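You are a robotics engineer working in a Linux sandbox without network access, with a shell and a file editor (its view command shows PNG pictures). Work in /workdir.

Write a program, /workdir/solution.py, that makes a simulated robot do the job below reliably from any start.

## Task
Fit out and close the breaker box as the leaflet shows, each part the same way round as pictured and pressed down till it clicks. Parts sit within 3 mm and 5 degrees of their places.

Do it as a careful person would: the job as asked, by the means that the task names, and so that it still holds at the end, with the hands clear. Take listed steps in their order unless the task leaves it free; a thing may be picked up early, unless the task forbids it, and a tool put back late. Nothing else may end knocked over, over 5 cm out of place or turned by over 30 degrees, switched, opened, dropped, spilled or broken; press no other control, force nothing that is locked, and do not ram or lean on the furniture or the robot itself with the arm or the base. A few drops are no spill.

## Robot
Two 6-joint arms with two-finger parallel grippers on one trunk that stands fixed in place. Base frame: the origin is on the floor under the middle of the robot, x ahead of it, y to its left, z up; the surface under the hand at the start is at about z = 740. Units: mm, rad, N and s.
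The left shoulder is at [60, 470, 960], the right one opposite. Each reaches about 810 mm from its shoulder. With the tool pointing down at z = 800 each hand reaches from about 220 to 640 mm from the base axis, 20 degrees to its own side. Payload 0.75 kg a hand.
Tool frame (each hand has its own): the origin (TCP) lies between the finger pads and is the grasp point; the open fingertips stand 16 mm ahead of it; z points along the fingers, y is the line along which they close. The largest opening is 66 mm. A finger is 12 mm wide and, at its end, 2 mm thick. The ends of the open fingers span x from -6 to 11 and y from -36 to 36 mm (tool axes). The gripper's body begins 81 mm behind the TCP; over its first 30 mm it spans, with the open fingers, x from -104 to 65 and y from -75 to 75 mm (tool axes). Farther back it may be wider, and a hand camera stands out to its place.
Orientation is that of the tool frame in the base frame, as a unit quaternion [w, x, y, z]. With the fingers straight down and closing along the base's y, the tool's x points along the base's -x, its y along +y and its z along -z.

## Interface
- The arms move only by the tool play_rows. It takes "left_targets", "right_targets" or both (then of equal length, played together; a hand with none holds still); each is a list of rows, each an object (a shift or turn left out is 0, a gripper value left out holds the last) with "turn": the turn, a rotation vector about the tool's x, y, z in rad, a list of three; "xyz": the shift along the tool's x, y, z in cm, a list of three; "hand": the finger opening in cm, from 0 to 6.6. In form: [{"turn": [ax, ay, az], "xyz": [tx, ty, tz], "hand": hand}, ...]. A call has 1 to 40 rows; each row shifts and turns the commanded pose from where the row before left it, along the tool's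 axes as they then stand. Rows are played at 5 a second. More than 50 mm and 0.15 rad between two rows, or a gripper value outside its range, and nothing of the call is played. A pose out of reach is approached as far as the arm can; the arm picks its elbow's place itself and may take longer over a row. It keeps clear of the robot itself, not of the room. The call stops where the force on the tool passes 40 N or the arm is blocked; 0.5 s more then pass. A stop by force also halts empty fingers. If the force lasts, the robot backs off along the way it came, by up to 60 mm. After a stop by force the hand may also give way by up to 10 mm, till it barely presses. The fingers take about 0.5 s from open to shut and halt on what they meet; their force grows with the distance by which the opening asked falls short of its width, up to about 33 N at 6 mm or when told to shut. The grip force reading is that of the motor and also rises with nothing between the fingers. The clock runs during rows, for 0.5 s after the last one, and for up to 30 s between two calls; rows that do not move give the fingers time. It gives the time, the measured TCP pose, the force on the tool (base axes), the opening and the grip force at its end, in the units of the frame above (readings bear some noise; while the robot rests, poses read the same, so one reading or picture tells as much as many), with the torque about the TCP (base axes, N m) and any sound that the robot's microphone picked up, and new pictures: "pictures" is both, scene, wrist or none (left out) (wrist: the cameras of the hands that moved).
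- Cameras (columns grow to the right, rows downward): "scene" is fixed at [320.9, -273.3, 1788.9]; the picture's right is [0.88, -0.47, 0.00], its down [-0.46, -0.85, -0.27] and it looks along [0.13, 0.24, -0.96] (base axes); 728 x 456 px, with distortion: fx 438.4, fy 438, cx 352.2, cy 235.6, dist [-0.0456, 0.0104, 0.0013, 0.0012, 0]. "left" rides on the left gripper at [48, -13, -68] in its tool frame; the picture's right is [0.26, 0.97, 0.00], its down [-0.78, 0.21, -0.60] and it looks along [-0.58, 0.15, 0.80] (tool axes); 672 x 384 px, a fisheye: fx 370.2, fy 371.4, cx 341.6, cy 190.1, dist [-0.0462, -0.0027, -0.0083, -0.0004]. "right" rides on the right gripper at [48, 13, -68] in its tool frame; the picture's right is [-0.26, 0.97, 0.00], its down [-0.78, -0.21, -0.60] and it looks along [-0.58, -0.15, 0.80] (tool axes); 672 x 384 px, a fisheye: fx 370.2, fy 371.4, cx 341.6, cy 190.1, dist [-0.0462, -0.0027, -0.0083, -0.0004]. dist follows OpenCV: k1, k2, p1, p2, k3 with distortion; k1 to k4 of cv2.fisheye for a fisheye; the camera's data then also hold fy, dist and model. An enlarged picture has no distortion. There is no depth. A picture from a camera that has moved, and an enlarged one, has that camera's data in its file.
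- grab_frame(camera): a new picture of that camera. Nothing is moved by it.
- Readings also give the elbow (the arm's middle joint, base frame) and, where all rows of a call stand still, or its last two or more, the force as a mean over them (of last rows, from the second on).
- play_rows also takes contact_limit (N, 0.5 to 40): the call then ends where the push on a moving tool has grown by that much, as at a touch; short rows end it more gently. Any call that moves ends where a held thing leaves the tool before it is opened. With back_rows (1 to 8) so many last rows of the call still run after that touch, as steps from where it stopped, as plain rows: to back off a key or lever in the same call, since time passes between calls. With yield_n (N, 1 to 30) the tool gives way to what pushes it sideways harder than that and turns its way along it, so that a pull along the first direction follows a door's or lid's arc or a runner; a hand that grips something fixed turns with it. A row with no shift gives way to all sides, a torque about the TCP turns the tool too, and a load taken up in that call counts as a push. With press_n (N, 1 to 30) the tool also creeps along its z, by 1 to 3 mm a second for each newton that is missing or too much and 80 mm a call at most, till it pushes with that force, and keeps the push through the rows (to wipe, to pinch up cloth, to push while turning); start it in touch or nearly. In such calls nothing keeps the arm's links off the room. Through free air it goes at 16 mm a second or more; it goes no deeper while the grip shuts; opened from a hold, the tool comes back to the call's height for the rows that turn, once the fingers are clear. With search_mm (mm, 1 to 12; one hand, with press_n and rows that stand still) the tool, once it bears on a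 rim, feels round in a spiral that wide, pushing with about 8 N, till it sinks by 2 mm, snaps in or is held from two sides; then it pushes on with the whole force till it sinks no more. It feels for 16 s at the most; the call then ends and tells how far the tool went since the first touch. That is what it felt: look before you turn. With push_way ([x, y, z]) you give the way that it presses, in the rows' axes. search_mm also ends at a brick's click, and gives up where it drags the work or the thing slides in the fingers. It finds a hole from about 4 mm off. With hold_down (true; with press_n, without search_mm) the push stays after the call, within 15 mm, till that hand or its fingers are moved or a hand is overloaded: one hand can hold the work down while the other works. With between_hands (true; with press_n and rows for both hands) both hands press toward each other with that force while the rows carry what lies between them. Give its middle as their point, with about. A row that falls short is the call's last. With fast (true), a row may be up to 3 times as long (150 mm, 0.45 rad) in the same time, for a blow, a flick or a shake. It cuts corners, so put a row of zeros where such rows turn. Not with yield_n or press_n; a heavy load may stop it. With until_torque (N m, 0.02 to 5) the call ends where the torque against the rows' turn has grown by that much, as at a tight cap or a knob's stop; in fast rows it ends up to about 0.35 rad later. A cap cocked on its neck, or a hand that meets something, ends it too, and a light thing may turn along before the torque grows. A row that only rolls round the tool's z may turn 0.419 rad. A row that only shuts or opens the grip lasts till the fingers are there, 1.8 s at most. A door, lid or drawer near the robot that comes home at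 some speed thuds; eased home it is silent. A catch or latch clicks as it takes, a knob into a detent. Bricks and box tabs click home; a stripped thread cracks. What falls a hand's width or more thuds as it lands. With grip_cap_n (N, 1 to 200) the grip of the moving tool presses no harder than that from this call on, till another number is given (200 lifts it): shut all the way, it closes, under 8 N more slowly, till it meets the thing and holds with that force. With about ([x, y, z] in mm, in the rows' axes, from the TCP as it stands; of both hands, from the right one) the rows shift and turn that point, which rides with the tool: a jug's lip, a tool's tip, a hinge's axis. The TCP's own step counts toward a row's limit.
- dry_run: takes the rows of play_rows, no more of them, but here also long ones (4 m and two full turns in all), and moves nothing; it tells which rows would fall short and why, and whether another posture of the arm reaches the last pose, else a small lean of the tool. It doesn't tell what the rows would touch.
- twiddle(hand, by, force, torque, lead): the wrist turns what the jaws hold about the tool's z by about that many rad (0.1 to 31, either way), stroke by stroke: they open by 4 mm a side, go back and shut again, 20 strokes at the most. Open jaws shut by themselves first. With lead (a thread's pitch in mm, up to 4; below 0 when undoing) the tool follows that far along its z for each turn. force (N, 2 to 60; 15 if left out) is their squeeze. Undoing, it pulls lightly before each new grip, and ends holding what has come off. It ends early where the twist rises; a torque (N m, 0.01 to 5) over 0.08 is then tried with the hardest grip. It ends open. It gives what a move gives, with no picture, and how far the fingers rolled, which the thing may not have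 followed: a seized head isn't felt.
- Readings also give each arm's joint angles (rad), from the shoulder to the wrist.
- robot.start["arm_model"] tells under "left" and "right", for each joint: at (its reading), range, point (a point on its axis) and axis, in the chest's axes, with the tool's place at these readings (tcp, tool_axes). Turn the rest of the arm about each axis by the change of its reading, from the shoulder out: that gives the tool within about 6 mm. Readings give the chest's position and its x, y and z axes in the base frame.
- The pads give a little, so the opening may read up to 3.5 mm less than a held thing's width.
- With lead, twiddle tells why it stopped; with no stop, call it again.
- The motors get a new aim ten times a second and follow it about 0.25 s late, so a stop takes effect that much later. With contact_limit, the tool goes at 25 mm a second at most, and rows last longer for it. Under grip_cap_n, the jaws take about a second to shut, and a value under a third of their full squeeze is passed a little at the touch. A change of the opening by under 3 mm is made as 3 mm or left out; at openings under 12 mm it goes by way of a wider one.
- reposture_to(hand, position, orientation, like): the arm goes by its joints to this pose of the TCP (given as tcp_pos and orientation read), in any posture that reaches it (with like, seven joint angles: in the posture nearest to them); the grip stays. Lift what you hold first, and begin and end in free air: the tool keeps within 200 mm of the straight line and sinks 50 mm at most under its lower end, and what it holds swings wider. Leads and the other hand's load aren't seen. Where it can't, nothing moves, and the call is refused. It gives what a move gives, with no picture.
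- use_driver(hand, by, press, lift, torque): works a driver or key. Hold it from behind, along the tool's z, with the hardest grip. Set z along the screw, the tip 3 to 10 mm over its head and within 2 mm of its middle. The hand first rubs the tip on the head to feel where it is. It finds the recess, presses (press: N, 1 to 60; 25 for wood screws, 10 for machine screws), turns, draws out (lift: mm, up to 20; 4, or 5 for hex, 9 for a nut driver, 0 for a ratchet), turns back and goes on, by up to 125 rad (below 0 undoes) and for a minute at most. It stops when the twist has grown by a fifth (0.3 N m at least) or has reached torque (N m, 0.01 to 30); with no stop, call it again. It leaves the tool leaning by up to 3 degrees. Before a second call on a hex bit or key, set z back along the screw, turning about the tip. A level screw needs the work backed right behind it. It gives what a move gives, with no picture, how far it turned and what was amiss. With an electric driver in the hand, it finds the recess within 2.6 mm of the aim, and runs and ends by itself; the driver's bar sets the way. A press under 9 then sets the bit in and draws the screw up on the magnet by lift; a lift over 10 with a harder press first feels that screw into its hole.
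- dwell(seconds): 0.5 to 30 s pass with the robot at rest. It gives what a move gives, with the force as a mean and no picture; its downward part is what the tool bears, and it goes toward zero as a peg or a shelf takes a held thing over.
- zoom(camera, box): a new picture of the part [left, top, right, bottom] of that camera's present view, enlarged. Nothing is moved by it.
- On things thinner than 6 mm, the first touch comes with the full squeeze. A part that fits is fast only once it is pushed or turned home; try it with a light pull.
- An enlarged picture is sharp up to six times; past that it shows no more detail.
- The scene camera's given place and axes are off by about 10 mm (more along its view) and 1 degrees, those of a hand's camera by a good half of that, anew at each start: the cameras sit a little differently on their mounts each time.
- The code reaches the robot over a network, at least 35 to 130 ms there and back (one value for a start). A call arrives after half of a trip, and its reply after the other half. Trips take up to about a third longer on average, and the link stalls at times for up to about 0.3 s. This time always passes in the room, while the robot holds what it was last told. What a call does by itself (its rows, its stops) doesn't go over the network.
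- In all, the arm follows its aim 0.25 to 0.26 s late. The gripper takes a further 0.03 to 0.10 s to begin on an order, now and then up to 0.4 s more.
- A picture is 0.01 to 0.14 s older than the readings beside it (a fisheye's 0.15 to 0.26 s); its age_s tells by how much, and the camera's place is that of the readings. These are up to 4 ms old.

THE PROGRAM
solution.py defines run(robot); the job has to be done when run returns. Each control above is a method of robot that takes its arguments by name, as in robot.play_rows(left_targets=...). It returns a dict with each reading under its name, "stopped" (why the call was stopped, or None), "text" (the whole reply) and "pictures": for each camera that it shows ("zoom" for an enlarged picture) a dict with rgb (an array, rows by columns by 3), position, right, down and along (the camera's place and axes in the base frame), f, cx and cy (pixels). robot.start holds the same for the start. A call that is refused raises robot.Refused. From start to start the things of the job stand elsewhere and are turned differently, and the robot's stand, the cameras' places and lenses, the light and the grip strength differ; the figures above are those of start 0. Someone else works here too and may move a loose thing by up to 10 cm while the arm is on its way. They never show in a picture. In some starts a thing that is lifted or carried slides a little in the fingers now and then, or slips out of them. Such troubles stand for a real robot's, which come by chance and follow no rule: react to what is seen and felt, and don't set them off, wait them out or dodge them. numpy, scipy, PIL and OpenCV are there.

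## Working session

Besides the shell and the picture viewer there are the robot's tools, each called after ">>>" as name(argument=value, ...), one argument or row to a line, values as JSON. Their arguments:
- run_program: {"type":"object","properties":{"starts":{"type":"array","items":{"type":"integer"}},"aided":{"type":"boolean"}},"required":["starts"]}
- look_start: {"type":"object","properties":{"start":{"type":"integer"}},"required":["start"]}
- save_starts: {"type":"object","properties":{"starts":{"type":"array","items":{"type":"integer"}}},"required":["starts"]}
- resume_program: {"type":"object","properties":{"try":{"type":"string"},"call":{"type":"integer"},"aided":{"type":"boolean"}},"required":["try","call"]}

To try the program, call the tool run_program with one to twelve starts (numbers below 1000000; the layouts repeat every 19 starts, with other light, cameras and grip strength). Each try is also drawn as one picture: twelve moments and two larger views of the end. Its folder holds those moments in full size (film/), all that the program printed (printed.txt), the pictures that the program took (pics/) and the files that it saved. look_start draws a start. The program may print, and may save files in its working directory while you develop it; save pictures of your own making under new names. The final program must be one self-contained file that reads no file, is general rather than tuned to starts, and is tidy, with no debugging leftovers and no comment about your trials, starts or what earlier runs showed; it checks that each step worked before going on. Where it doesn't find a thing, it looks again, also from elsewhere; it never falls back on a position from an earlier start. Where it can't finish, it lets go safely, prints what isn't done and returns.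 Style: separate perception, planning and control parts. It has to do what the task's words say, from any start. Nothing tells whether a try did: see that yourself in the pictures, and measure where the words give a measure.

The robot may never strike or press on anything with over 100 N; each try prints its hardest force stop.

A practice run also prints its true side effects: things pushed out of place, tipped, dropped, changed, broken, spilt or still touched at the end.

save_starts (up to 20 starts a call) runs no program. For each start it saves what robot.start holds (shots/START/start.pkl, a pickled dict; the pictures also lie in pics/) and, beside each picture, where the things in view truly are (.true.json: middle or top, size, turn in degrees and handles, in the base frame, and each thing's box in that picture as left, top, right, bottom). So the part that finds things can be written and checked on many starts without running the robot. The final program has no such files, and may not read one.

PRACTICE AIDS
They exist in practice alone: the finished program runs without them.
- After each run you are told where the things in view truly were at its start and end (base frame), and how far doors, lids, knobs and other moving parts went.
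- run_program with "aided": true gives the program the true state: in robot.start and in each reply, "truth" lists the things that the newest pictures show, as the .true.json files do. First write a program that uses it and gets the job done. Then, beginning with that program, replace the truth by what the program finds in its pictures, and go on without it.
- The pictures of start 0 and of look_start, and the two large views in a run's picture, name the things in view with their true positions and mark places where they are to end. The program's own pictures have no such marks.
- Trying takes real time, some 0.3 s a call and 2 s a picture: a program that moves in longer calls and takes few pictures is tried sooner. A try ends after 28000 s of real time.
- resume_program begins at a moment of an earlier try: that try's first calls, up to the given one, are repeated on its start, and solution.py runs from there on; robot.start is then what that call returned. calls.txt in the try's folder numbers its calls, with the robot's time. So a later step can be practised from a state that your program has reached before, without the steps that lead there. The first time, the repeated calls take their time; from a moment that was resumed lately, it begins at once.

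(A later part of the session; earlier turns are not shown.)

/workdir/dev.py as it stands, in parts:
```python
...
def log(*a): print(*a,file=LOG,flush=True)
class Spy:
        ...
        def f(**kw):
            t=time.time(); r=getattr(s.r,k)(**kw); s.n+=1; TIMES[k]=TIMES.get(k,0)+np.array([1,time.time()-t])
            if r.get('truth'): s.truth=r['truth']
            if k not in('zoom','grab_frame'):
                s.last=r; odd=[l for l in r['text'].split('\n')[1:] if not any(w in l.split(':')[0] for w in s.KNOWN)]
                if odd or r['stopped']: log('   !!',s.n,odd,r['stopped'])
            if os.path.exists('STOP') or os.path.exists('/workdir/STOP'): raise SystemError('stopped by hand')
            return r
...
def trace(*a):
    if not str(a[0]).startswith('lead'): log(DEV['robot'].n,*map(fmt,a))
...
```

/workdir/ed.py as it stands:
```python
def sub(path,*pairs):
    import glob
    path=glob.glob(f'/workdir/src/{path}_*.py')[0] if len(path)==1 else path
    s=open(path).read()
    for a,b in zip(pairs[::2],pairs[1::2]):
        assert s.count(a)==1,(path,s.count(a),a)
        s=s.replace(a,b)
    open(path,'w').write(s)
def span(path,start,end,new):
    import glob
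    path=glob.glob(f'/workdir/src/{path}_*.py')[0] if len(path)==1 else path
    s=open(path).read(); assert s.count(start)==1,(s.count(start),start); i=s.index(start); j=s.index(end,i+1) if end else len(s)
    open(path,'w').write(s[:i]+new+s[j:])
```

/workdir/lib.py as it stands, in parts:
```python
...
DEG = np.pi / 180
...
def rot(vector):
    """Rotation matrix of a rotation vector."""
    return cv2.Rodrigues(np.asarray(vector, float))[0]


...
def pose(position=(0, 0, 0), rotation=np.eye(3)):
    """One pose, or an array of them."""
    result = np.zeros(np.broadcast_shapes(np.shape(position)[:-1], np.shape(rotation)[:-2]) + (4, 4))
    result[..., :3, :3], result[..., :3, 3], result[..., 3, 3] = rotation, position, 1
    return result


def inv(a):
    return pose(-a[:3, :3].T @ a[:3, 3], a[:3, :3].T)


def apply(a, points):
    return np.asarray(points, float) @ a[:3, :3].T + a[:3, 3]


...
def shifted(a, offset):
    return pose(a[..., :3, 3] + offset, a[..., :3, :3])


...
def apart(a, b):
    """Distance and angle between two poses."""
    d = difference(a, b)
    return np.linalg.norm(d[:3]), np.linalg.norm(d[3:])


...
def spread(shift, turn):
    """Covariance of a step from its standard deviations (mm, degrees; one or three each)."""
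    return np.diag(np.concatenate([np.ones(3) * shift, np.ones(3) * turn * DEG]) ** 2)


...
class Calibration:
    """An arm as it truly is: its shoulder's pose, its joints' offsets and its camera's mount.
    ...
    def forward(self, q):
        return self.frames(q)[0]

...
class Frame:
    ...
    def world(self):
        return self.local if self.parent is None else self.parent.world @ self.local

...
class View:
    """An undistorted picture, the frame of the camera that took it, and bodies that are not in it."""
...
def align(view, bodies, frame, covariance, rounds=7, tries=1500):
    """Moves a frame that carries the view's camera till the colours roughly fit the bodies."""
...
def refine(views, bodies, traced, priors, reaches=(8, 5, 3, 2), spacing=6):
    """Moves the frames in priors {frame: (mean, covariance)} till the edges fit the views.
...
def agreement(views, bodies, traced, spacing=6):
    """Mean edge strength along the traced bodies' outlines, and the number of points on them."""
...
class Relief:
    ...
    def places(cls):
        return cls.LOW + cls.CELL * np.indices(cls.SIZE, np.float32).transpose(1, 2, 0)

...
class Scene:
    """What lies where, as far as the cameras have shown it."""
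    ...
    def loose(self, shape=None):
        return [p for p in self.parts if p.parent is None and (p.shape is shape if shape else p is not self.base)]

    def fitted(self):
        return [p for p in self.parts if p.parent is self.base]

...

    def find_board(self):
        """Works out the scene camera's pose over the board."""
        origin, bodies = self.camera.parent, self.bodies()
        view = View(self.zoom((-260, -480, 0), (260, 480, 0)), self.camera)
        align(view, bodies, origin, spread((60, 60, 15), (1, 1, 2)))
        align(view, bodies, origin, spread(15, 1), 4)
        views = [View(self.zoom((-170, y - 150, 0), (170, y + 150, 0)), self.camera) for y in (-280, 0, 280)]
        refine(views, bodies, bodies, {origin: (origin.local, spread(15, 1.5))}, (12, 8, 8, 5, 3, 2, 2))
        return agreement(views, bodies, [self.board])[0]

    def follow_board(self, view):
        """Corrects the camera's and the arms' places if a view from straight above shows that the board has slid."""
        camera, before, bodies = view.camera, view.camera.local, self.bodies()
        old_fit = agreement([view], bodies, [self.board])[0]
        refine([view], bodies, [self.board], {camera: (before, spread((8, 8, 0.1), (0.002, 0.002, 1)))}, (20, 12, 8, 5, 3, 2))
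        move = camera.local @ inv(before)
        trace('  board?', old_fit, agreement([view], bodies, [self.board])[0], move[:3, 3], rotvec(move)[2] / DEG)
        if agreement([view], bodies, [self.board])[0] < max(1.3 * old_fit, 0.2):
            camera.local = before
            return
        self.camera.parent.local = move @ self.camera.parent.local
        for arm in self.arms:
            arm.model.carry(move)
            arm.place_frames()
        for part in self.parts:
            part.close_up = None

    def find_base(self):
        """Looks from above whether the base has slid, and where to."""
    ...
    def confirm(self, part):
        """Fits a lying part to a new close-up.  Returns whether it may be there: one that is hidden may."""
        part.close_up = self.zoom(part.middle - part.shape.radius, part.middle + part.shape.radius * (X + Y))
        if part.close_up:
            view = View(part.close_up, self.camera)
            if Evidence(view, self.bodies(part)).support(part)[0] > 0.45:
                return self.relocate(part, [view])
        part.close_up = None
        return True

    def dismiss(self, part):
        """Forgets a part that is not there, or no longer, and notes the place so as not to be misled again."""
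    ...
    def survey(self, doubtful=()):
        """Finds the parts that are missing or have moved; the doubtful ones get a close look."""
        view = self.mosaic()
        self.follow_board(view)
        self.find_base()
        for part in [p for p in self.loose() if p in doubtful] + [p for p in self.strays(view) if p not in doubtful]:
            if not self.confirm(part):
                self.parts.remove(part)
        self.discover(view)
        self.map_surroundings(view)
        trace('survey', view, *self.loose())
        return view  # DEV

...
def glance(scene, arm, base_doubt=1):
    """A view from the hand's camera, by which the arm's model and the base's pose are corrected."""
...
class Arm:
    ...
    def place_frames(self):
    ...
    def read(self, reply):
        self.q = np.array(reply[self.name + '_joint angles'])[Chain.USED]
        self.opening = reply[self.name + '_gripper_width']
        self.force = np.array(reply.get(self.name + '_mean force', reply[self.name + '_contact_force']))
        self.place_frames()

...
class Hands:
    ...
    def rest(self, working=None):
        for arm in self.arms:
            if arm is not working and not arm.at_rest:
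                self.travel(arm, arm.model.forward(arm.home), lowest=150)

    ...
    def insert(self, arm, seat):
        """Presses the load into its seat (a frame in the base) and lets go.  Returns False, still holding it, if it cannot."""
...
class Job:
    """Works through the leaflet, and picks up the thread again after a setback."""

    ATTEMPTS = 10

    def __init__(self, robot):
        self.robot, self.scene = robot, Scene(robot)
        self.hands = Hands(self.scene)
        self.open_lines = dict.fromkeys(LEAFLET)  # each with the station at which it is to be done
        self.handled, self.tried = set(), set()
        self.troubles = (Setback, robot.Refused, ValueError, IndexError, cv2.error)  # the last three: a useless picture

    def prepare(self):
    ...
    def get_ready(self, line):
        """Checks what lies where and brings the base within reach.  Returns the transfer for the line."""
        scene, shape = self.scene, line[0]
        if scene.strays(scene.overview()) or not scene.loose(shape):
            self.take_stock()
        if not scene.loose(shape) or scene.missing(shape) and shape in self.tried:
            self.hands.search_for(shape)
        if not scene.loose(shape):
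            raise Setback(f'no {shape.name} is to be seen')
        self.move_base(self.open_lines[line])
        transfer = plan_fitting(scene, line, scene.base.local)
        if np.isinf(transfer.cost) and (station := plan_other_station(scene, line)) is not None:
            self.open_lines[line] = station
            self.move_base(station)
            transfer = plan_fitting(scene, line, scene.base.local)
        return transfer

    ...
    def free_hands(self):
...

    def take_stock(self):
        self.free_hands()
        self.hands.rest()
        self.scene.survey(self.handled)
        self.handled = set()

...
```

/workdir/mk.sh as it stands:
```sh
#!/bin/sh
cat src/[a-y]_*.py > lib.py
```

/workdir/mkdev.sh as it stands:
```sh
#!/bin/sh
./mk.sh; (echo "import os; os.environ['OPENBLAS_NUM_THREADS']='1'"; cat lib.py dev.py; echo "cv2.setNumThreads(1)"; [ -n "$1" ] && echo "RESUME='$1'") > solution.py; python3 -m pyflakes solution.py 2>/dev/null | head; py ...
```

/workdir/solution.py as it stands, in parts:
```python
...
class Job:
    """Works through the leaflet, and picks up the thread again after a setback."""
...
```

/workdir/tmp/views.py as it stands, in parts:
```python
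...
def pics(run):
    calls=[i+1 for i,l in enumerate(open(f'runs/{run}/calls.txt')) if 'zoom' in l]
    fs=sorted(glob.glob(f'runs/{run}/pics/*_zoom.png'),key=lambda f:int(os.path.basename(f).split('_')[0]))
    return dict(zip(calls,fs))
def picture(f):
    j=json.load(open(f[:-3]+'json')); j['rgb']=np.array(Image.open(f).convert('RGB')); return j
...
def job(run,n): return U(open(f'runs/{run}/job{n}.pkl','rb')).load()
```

View /workdir/tmp/m.png

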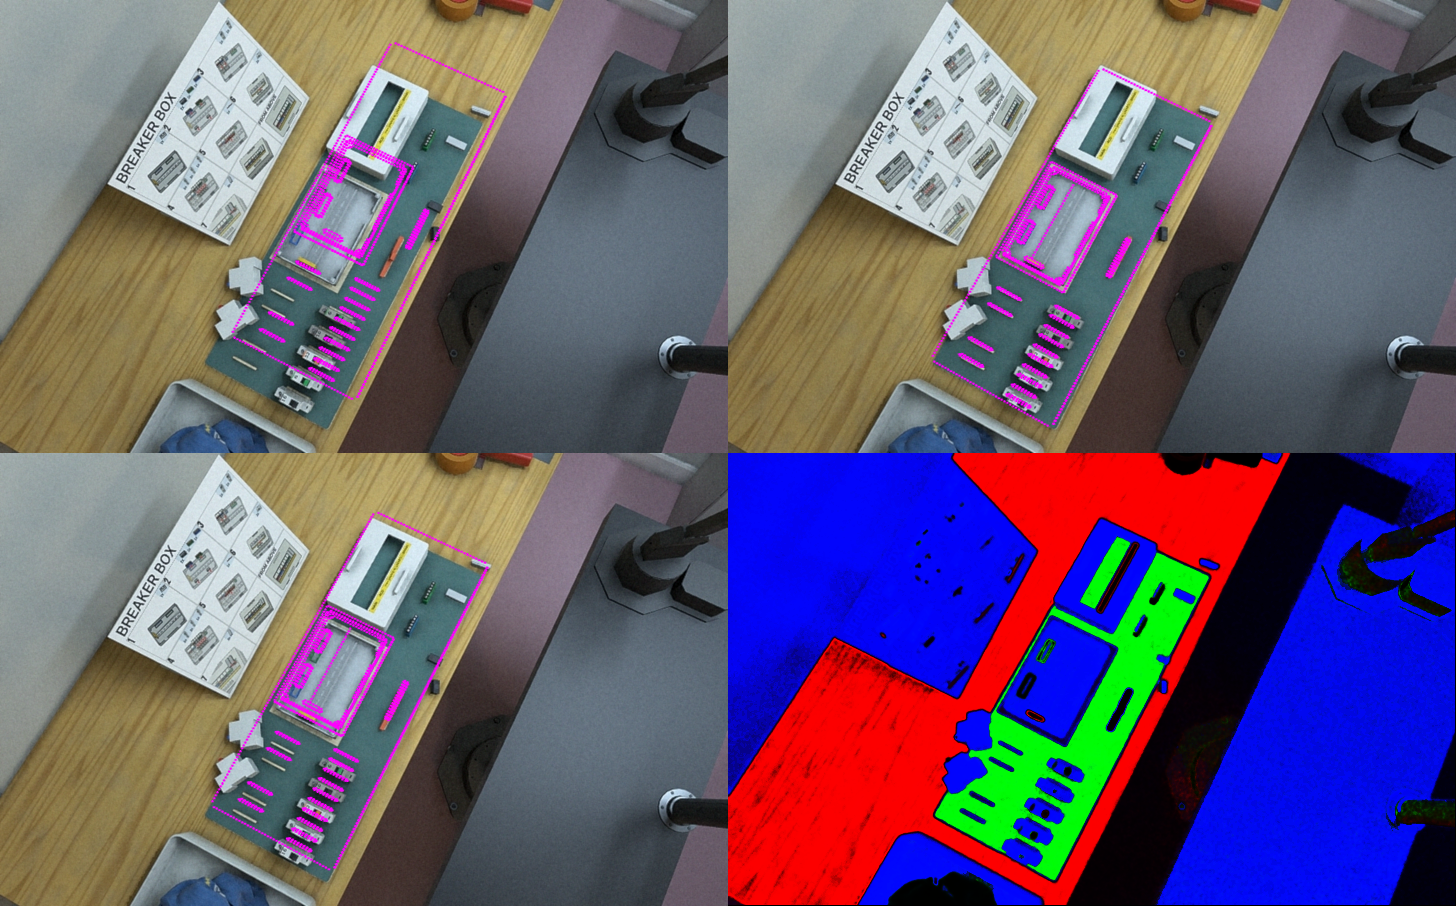

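```bash
cd /workdir && python3 - <<'EOF'
from ed import *
span('f','    def find_board(self):','    def follow_board','''    def find_board(self):
        """Works out the scene camera's pose over the board, and returns how well that fits."""
        origin, bodies = self.camera.parent, self.bodies()
        align(View(self.zoom((-260, -480, 0), (260, 480, 0)), self.camera), bodies, origin, spread((60, 60, 15), (1, 1, 2)))
        views = [View(self.zoom((-170, y - 150, 0), (170, y + 150, 0)), self.camera) for y in (-280, 0, 280)]
        results = []
        for axis, count in ((Y, 4), (X, 2), (Y, 4)):  # One rail passes for another, so the fit is begun in many places.
            for start in shifted(origin.local, np.outer(np.arange(-count, count + 1), 12.5 * axis)):
                origin.local = start
                refine(views, bodies, bodies, {origin: (start, spread(15, 1.5))}, (12, 8, 8, 5, 3, 2, 2))
                results.append((agreement(views, bodies, bodies)[0], origin.local))
            fit, origin.local = max(results, key=lambda r: r[0])
        trace('board', *sorted({round(r[0], 2) for r in results})[-5:])
        self.results = results  # DEV
        return fit

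''')
EOF
./mk.sh; cat > tmp/fb.py <<'EOF'
import sys; sys.path.insert(0,'/workdir')
import os; os.environ['OPENBLAS_NUM_THREADS']='1'
exec(open('tmp/views.py').read())
cv2.setNumThreads(1)
lib.trace=lambda *a:None
runs=[os.path.basename(r) for p in sys.argv[1:] for r in sorted(glob.glob(f'runs/{p}*'))]
rng=np.random.default_rng(5); real=lib.align; A=[]
def al(view,bodies,frame,*a): real(view,bodies,frame,*a); A.append(view.camera.world)
lib.align=al
for run in runs:
    try:
        P=pics(run); n0=min(int(f.split('job')[1][:-4]) for f in glob.glob(f'runs/{run}/job*.pkl')); j=job(run,n0); P[10]
    except Exception as e: continue
    true=j.scene.camera.world
    for test in (0,1):
        class R:
            start={'pictures':{'scene':j.scene.lens}}; n=6
            def zoom(s,**k): s.n+=1; return {'pictures':{'zoom':picture(P[s.n])}}
        sc=Scene(R())
        if test: sc.camera.local=shifted(sc.camera.local,rng.uniform(-40,40,3)*(1,1,0.3))
        t=time.process_time(); fit=sc.find_board(); e=sc.camera.world@inv(true); a=A[-1]@inv(true)
        second=max([r[0] for r in sc.results if apart(r[1],sc.camera.parent.local)[0]>8]+[0])
        print(run,test,'%.2f %.2f'%(fit,second),'err %.1f %.1f %.1f'%tuple(e[:3,3]),'%.2f'%(apart(e,pose())[1]/DEG),'coarse %.0f %.0f %.0f'%tuple(a[:3,3]),'%.1f'%(apart(a,pose())[1]/DEG),'%.1fs'%(time.process_time()-t),flush=True)
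EOF
(timeout 560 python3 - 042 043 044 045 < tmp/fb.py > tmp/fb_a.txt 2>&1 &) ; timeout 560 python3 - 052 051 050 < tmp/fb.py > tmp/fb_b.txt 2>&1; cat tmp/fb_?.txt | wc -l; grep 217 tmp/fb_b.txt; echo; cat tmp/fb_?.txt | awk '{print $3/($4+0.001), $0}' | sort -g | head -8; echo; cat tmp/fb_?.txt | awk '{print sqrt($6^2+$7^2+$8^2), $0}' | sort -gr | head -8;  echo; cat tmp/fb_?.txt | awk '{print sqrt($11^2+$12^2), $0}' | sort -gr | head -8; cat tmp/fb_?.txt | sort -k3,3g | head -3
```

```text
61
052_start217 0 0.43 0.25 err -0.4 -24.4 1.2 0.41 coarse -5 -24 2 1.7 5.2s
052_start217 1 0.43 0.25 err -0.4 -24.4 1.2 0.41 coarse 5 -23 -18 1.5 5.1s

0                ~~~~~~~~~^^^^^^^^^^^^^^^^^^^^^^^^^^^^^^^^
0            ~~~~~~~~~~~~~~~^^^^^^^^^^^^^^^^^^^^^^^^^^^^^^^^^^^^^^^^^^^^^^^^^^^^^^^^^^^^^^^^^^^
0     align(View(self.zoom((-260, -480, 0), (260, 480, 0)), self.camera), bodies, origin, spread((60, 60, 15), (1, 1, 2)))
0     return self.robot.zoom(camera='scene', box=[int(v) for v in (*first, *(first + extent))])['pictures']['zoom']
0   File "/workdir/lib.py", line 1241, in zoom
0   File "/workdir/lib.py", line 1246, in find_board
0   File "<stdin>", line 18, in zoom
0   File "<stdin>", line 21, in <module>

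24.4328 052_start217 1 0.43 0.25 err -0.4 -24.4 1.2 0.41 coarse 5 -23 -18 1.5 5.1s
24.4328 052_start217 0 0.43 0.25 err -0.4 -24.4 1.2 0.41 coarse -5 -24 2 1.7 5.2s
0.655744 043_start159 0 0.34 0.19 err 0.3 0.3 -0.5 0.02 coarse -9 43 24 0.8 5.6s
0.538516 052_start215 0 0.42 0.27 err 0.2 0.0 -0.5 0.09 coarse 0 1 -1 1.1 4.9s
0.447214 052_start215 1 0.42 0.27 err 0.2 -0.0 -0.4 0.08 coarse 3 2 -5 1.0 5.0s
0.244949 042_start1108 1 0.44 0.30 err 0.1 -0.1 -0.2 0.02 coarse -2 12 16 1.1 5.8s
0.173205 043_start159 1 0.34 0.25 err 0.1 0.1 -0.1 0.01 coarse -20 23 47 1.7 5.7s
0.1 052_start221 0 0.43 0.24 err 0.0 -0.0 -0.1 0.03 coarse -2 4 -21 0.6 4.9s

61.8466     align(View(self.zoom((-260, -480, 0), (260, 480, 0)), self.camera), bodies, origin, spread((60, 60, 15), (1, 1, 2)))
43.9318 043_start159 0 0.34 0.19 err 0.3 0.3 -0.5 0.02 coarse -9 43 24 0.8 5.6s
30.4795 043_start159 1 0.34 0.25 err 0.1 0.1 -0.1 0.01 coarse -20 23 47 1.7 5.7s
24.5153 052_start217 0 0.43 0.25 err -0.4 -24.4 1.2 0.41 coarse -5 -24 2 1.7 5.2s
23.5372 052_start217 1 0.43 0.25 err -0.4 -24.4 1.2 0.41 coarse 5 -23 -18 1.5 5.1s
15.6525 042_start1108 0 0.44 0.29 err -0.0 -0.0 0.0 0.00 coarse -7 14 20 2.5 5.7s
12.1655 042_start1108 1 0.44 0.30 err 0.1 -0.1 -0.2 0.02 coarse -2 12 16 1.1 5.8s
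11.7047 042_start1161 1 0.41 0.25 err 0.0 0.0 -0.0 0.00 coarse -4 -11 7 1.1 5.6s
               ~~~~~~~~~^^^^^^^^^^^^^^^^^^^^^^^^^^^^^^^^
           ~~~~~~~~~~~~~~~^^^^^^^^^^^^^^^^^^^^^^^^^^^^^^^^^^^^^^^^^^^^^^^^^^^^^^^^^^^^^^^^^^^
    return self.robot.zoom(camera='scene', box=[int(v) for v in (*first, *(first + extent))])['pictures']['zoom']
```

```bash
cd /workdir && python3 - <<'EOF'
from ed import *
sub('f','''        """Corrects the camera's and the arms' places if a view from straight above shows that the board has slid."""''',
'''        """Tells from a view straight down whether the board has slid, and corrects the camera's and arms' places."""''',
'''            camera.local = before
            return
''','''            camera.local = before
            return False
''',
'''        for part in self.parts:
            part.close_up = None

''','''        return True

''',
'''        self.follow_board(view)
''','''        if self.follow_board(view):
            doubtful = self.loose()
''')
sub('j','''    ATTEMPTS = 10
''','''    ATTEMPTS = 12
''',
'''    def take_stock(self):
        self.free_hands()
        self.hands.rest()
''','''    def take_stock(self, afresh=False):
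        self.free_hands()
        self.hands.rest()
        if afresh:
            self.scene.parts = [self.scene.base] + self.scene.fitted()
''',
'''                    self.take_stock()
                return''','''                    self.take_stock(afresh=attempt % 4 == 0)
                return''')
sub('tmp/fb.py',"j=job(run,n0); P[10]","j=job(run,n0); P=dict(zip(range(7,11),P.values())); P[10]")
EOF
./mk.sh; grep -n "scene.parts\b\|\.parts\b" src/g_plan.py | head; (timeout 570 python3 - 044 045 < tmp/fb.py > tmp/fb_c.txt 2>&1 &) ; timeout 570 python3 - 051 050 < tmp/fb.py > tmp/fb_d.txt 2>&1; cat tmp/fb_[cd].txt | wc -l; cat tmp/fb_?.txt | grep coarse.*s$ > tmp/fb.txt; awk '{print $3/($4+0.001), $0}' tmp/fb.txt | sort -g | head -5; echo; awk '{print sqrt($6^2+$7^2+$8^2), $0}' tmp/fb.txt | sort -gr | head -5;  echo; awk '{print sqrt($11^2+$12^2), $0}' tmp/fb.txt | sort -gr | head -8; sort -k3,3g tmp/fb.txt| head -3; wc -l tmp/fb.txt
```

```text
378:        fitted = [Part(p.shape, carry @ p.world) for p in scene.parts if scene.base in p.chain() and p is not handle]
76
1.28617 042_start159 0 0.40 0.31 err -0.0 -0.0 0.0 0.00 coarse -1 5 -7 1.6 6.4s
1.35458 043_start159 1 0.34 0.25 err 0.1 0.1 -0.1 0.01 coarse -20 23 47 1.7 5.7s
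1.37072 042_start1060 1 0.44 0.32 err 0.0 -0.0 -0.1 0.02 coarse -3 7 8 1.1 5.1s
1.39535 044_start173 1 0.42 0.30 err 0.4 0.1 -0.9 0.12 coarse 3 -3 -12 0.7 6.2s
1.40893 045_start182 0 0.41 0.29 err -0.0 -0.0 -0.0 0.02 coarse -1 0 -1 1.0 6.2s

24.4328 052_start217 1 0.43 0.25 err -0.4 -24.4 1.2 0.41 coarse 5 -23 -18 1.5 5.1s
24.4328 052_start217 0 0.43 0.25 err -0.4 -24.4 1.2 0.41 coarse -5 -24 2 1.7 5.2s
0.989949 044_start173 1 0.42 0.30 err 0.4 0.1 -0.9 0.12 coarse 3 -3 -12 0.7 6.2s
0.989949 044_start173 0 0.42 0.29 err 0.4 0.1 -0.9 0.13 coarse -5 2 9 1.3 6.1s
0.655744 043_start159 0 0.34 0.19 err 0.3 0.3 -0.5 0.02 coarse -9 43 24 0.8 5.6s

80.604 044_start159 1 0.34 0.20 err 0.2 0.2 -0.3 0.01 coarse -16 79 26 1.0 6.3s
47.8853 045_start159 1 0.34 0.23 err 0.0 0.0 -0.0 0.02 coarse -23 42 42 0.3 5.6s
43.9318 043_start159 0 0.34 0.19 err 0.3 0.3 -0.5 0.02 coarse -9 43 24 0.8 5.6s
30.4795 043_start159 1 0.34 0.25 err 0.1 0.1 -0.1 0.01 coarse -20 23 47 1.7 5.7s
24.5153 052_start217 0 0.43 0.25 err -0.4 -24.4 1.2 0.41 coarse -5 -24 2 1.7 5.2s
23.5372 052_start217 1 0.43 0.25 err -0.4 -24.4 1.2 0.41 coarse 5 -23 -18 1.5 5.1s
15.6525 042_start1108 0 0.44 0.29 err -0.0 -0.0 0.0 0.00 coarse -7 14 20 2.5 5.7s
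13.3417 045_start1139 1 0.43 0.30 err 0.0 -0.0 -0.0 0.00 coarse -3 13 13 1.3 5.3s
044_start159 0 0.33 0.18 err -0.1 -0.1 0.1 0.01 coarse 3 8 -11 2.3 7.8s
044_start159 1 0.33 0.20 err -0.1 -0.1 0.2 0.01 coarse 2 6 -6 0.6 7.6s
045_start159 0 0.33 0.18 err 0.0 0.0 0.0 0.00 coarse 3 9 -12 2.2 6.3s
172 tmp/fb.txt
```

```bash
cd /workdir && cp -r src bak/src052b && cat > tmp/cal.py <<'EOF'
import sys; sys.path.insert(0,'/workdir')
import os; os.environ['OPENBLAS_NUM_THREADS']='1'
exec(open('tmp/views.py').read())
cv2.setNumThreads(1)
out=[]; lib.trace=lambda *a:out.append(a)
runs=[os.path.basename(r) for p in sys.argv[1:] for r in sorted(glob.glob(f'runs/{p}*'))]
for run in runs:
    try:
        P=pics(run); n0=min(int(f.split('job')[1][:-4]) for f in glob.glob(f'runs/{run}/job*.pkl')); j=job(run,n0)
    except Exception as e: continue
    Q={int(l.split()[0]):np.array(l.split()[24:30],float) for l in open(f'runs/{run}/joints.txt')}
    sc=j.scene; base=sc.base.local; rng=np.random.default_rng(int(run.split('start')[1]))
    for arm in sc.arms:
        G=[int(l.split()[0]) for l in open(f'runs/{run}/log.txt') if f'glance {arm.name}' in l and int(l.split()[0])<=n0]
        good=arm.model
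        for a in sc.arms: a.q=a.home; a.place_frames()
        for test in range(4):
            mv=pose(rng.normal(size=3)*(15,15,10),rot(rng.normal(size=3)*(0.1,0.1,0.5)*DEG))
            arm.model=Calibration(arm.chain,mv@good.nominal[0],good.nominal[1]); arm.correction=(np.zeros(6),np.zeros(6)); arm.camera.tint=None; sc.base.local=base
            res=[]; t=time.process_time()
            for n in G[:4]:
                class R:
                    def zoom(s,**k): return {'pictures':{'zoom':picture(P[n])}}
                sc.robot=R(); arm.q=Q[n-1]; arm.place_frames(); glance(sc,arm)
                e=arm.camera.world@inv(good.forward(arm.q)@good.mount); err=np.linalg.norm(apply(e,(55,0,0))-(55,0,0))
                res.append((out[-1][2],err))
                if len(res)==1 and err<3: break
            print(run,arm.name,test,'BAD' if res[-1][1]>4 else 'late' if len(res)>1 else 'ok',*['%.2f/%.0f'%r for r in res],'%.1fs'%(time.process_time()-t),flush=True)
        arm.model=good
EOF
(timeout 570 python3 - 042 043 044 045 < tmp/cal.py > tmp/cal_a.txt 2>&1 &) ; timeout 570 python3 - 052 051 050 < tmp/cal.py > tmp/cal_b.txt 2>&1; sleep 60; cat tmp/cal_?.txt | awk '{print $4}' | sort | uniq -c; grep -hE "BAD|late" tmp/cal_?.txt | head -60
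```

```text
    536 ok
```

```bash
cd /workdir && cat > tmp/hook.py <<'EOF'

START=int(os.getcwd().split('start')[-1]); real_line=Job.do_line; DONE={}
def do_line(s,line):
    DONE[line]=DONE.get(line,0)+1
    if START in(222,223) and len(DONE) in((4,8,12,15),(6,10,13,14))[START-222] and DONE[line]==1: log('HOOK afresh'); s.take_stock(True)
    real_line(s,line)
Job.do_line=do_line
EOF
./mkdev.sh && cat tmp/hook.py >> solution.py
```

```text
(no output)
```

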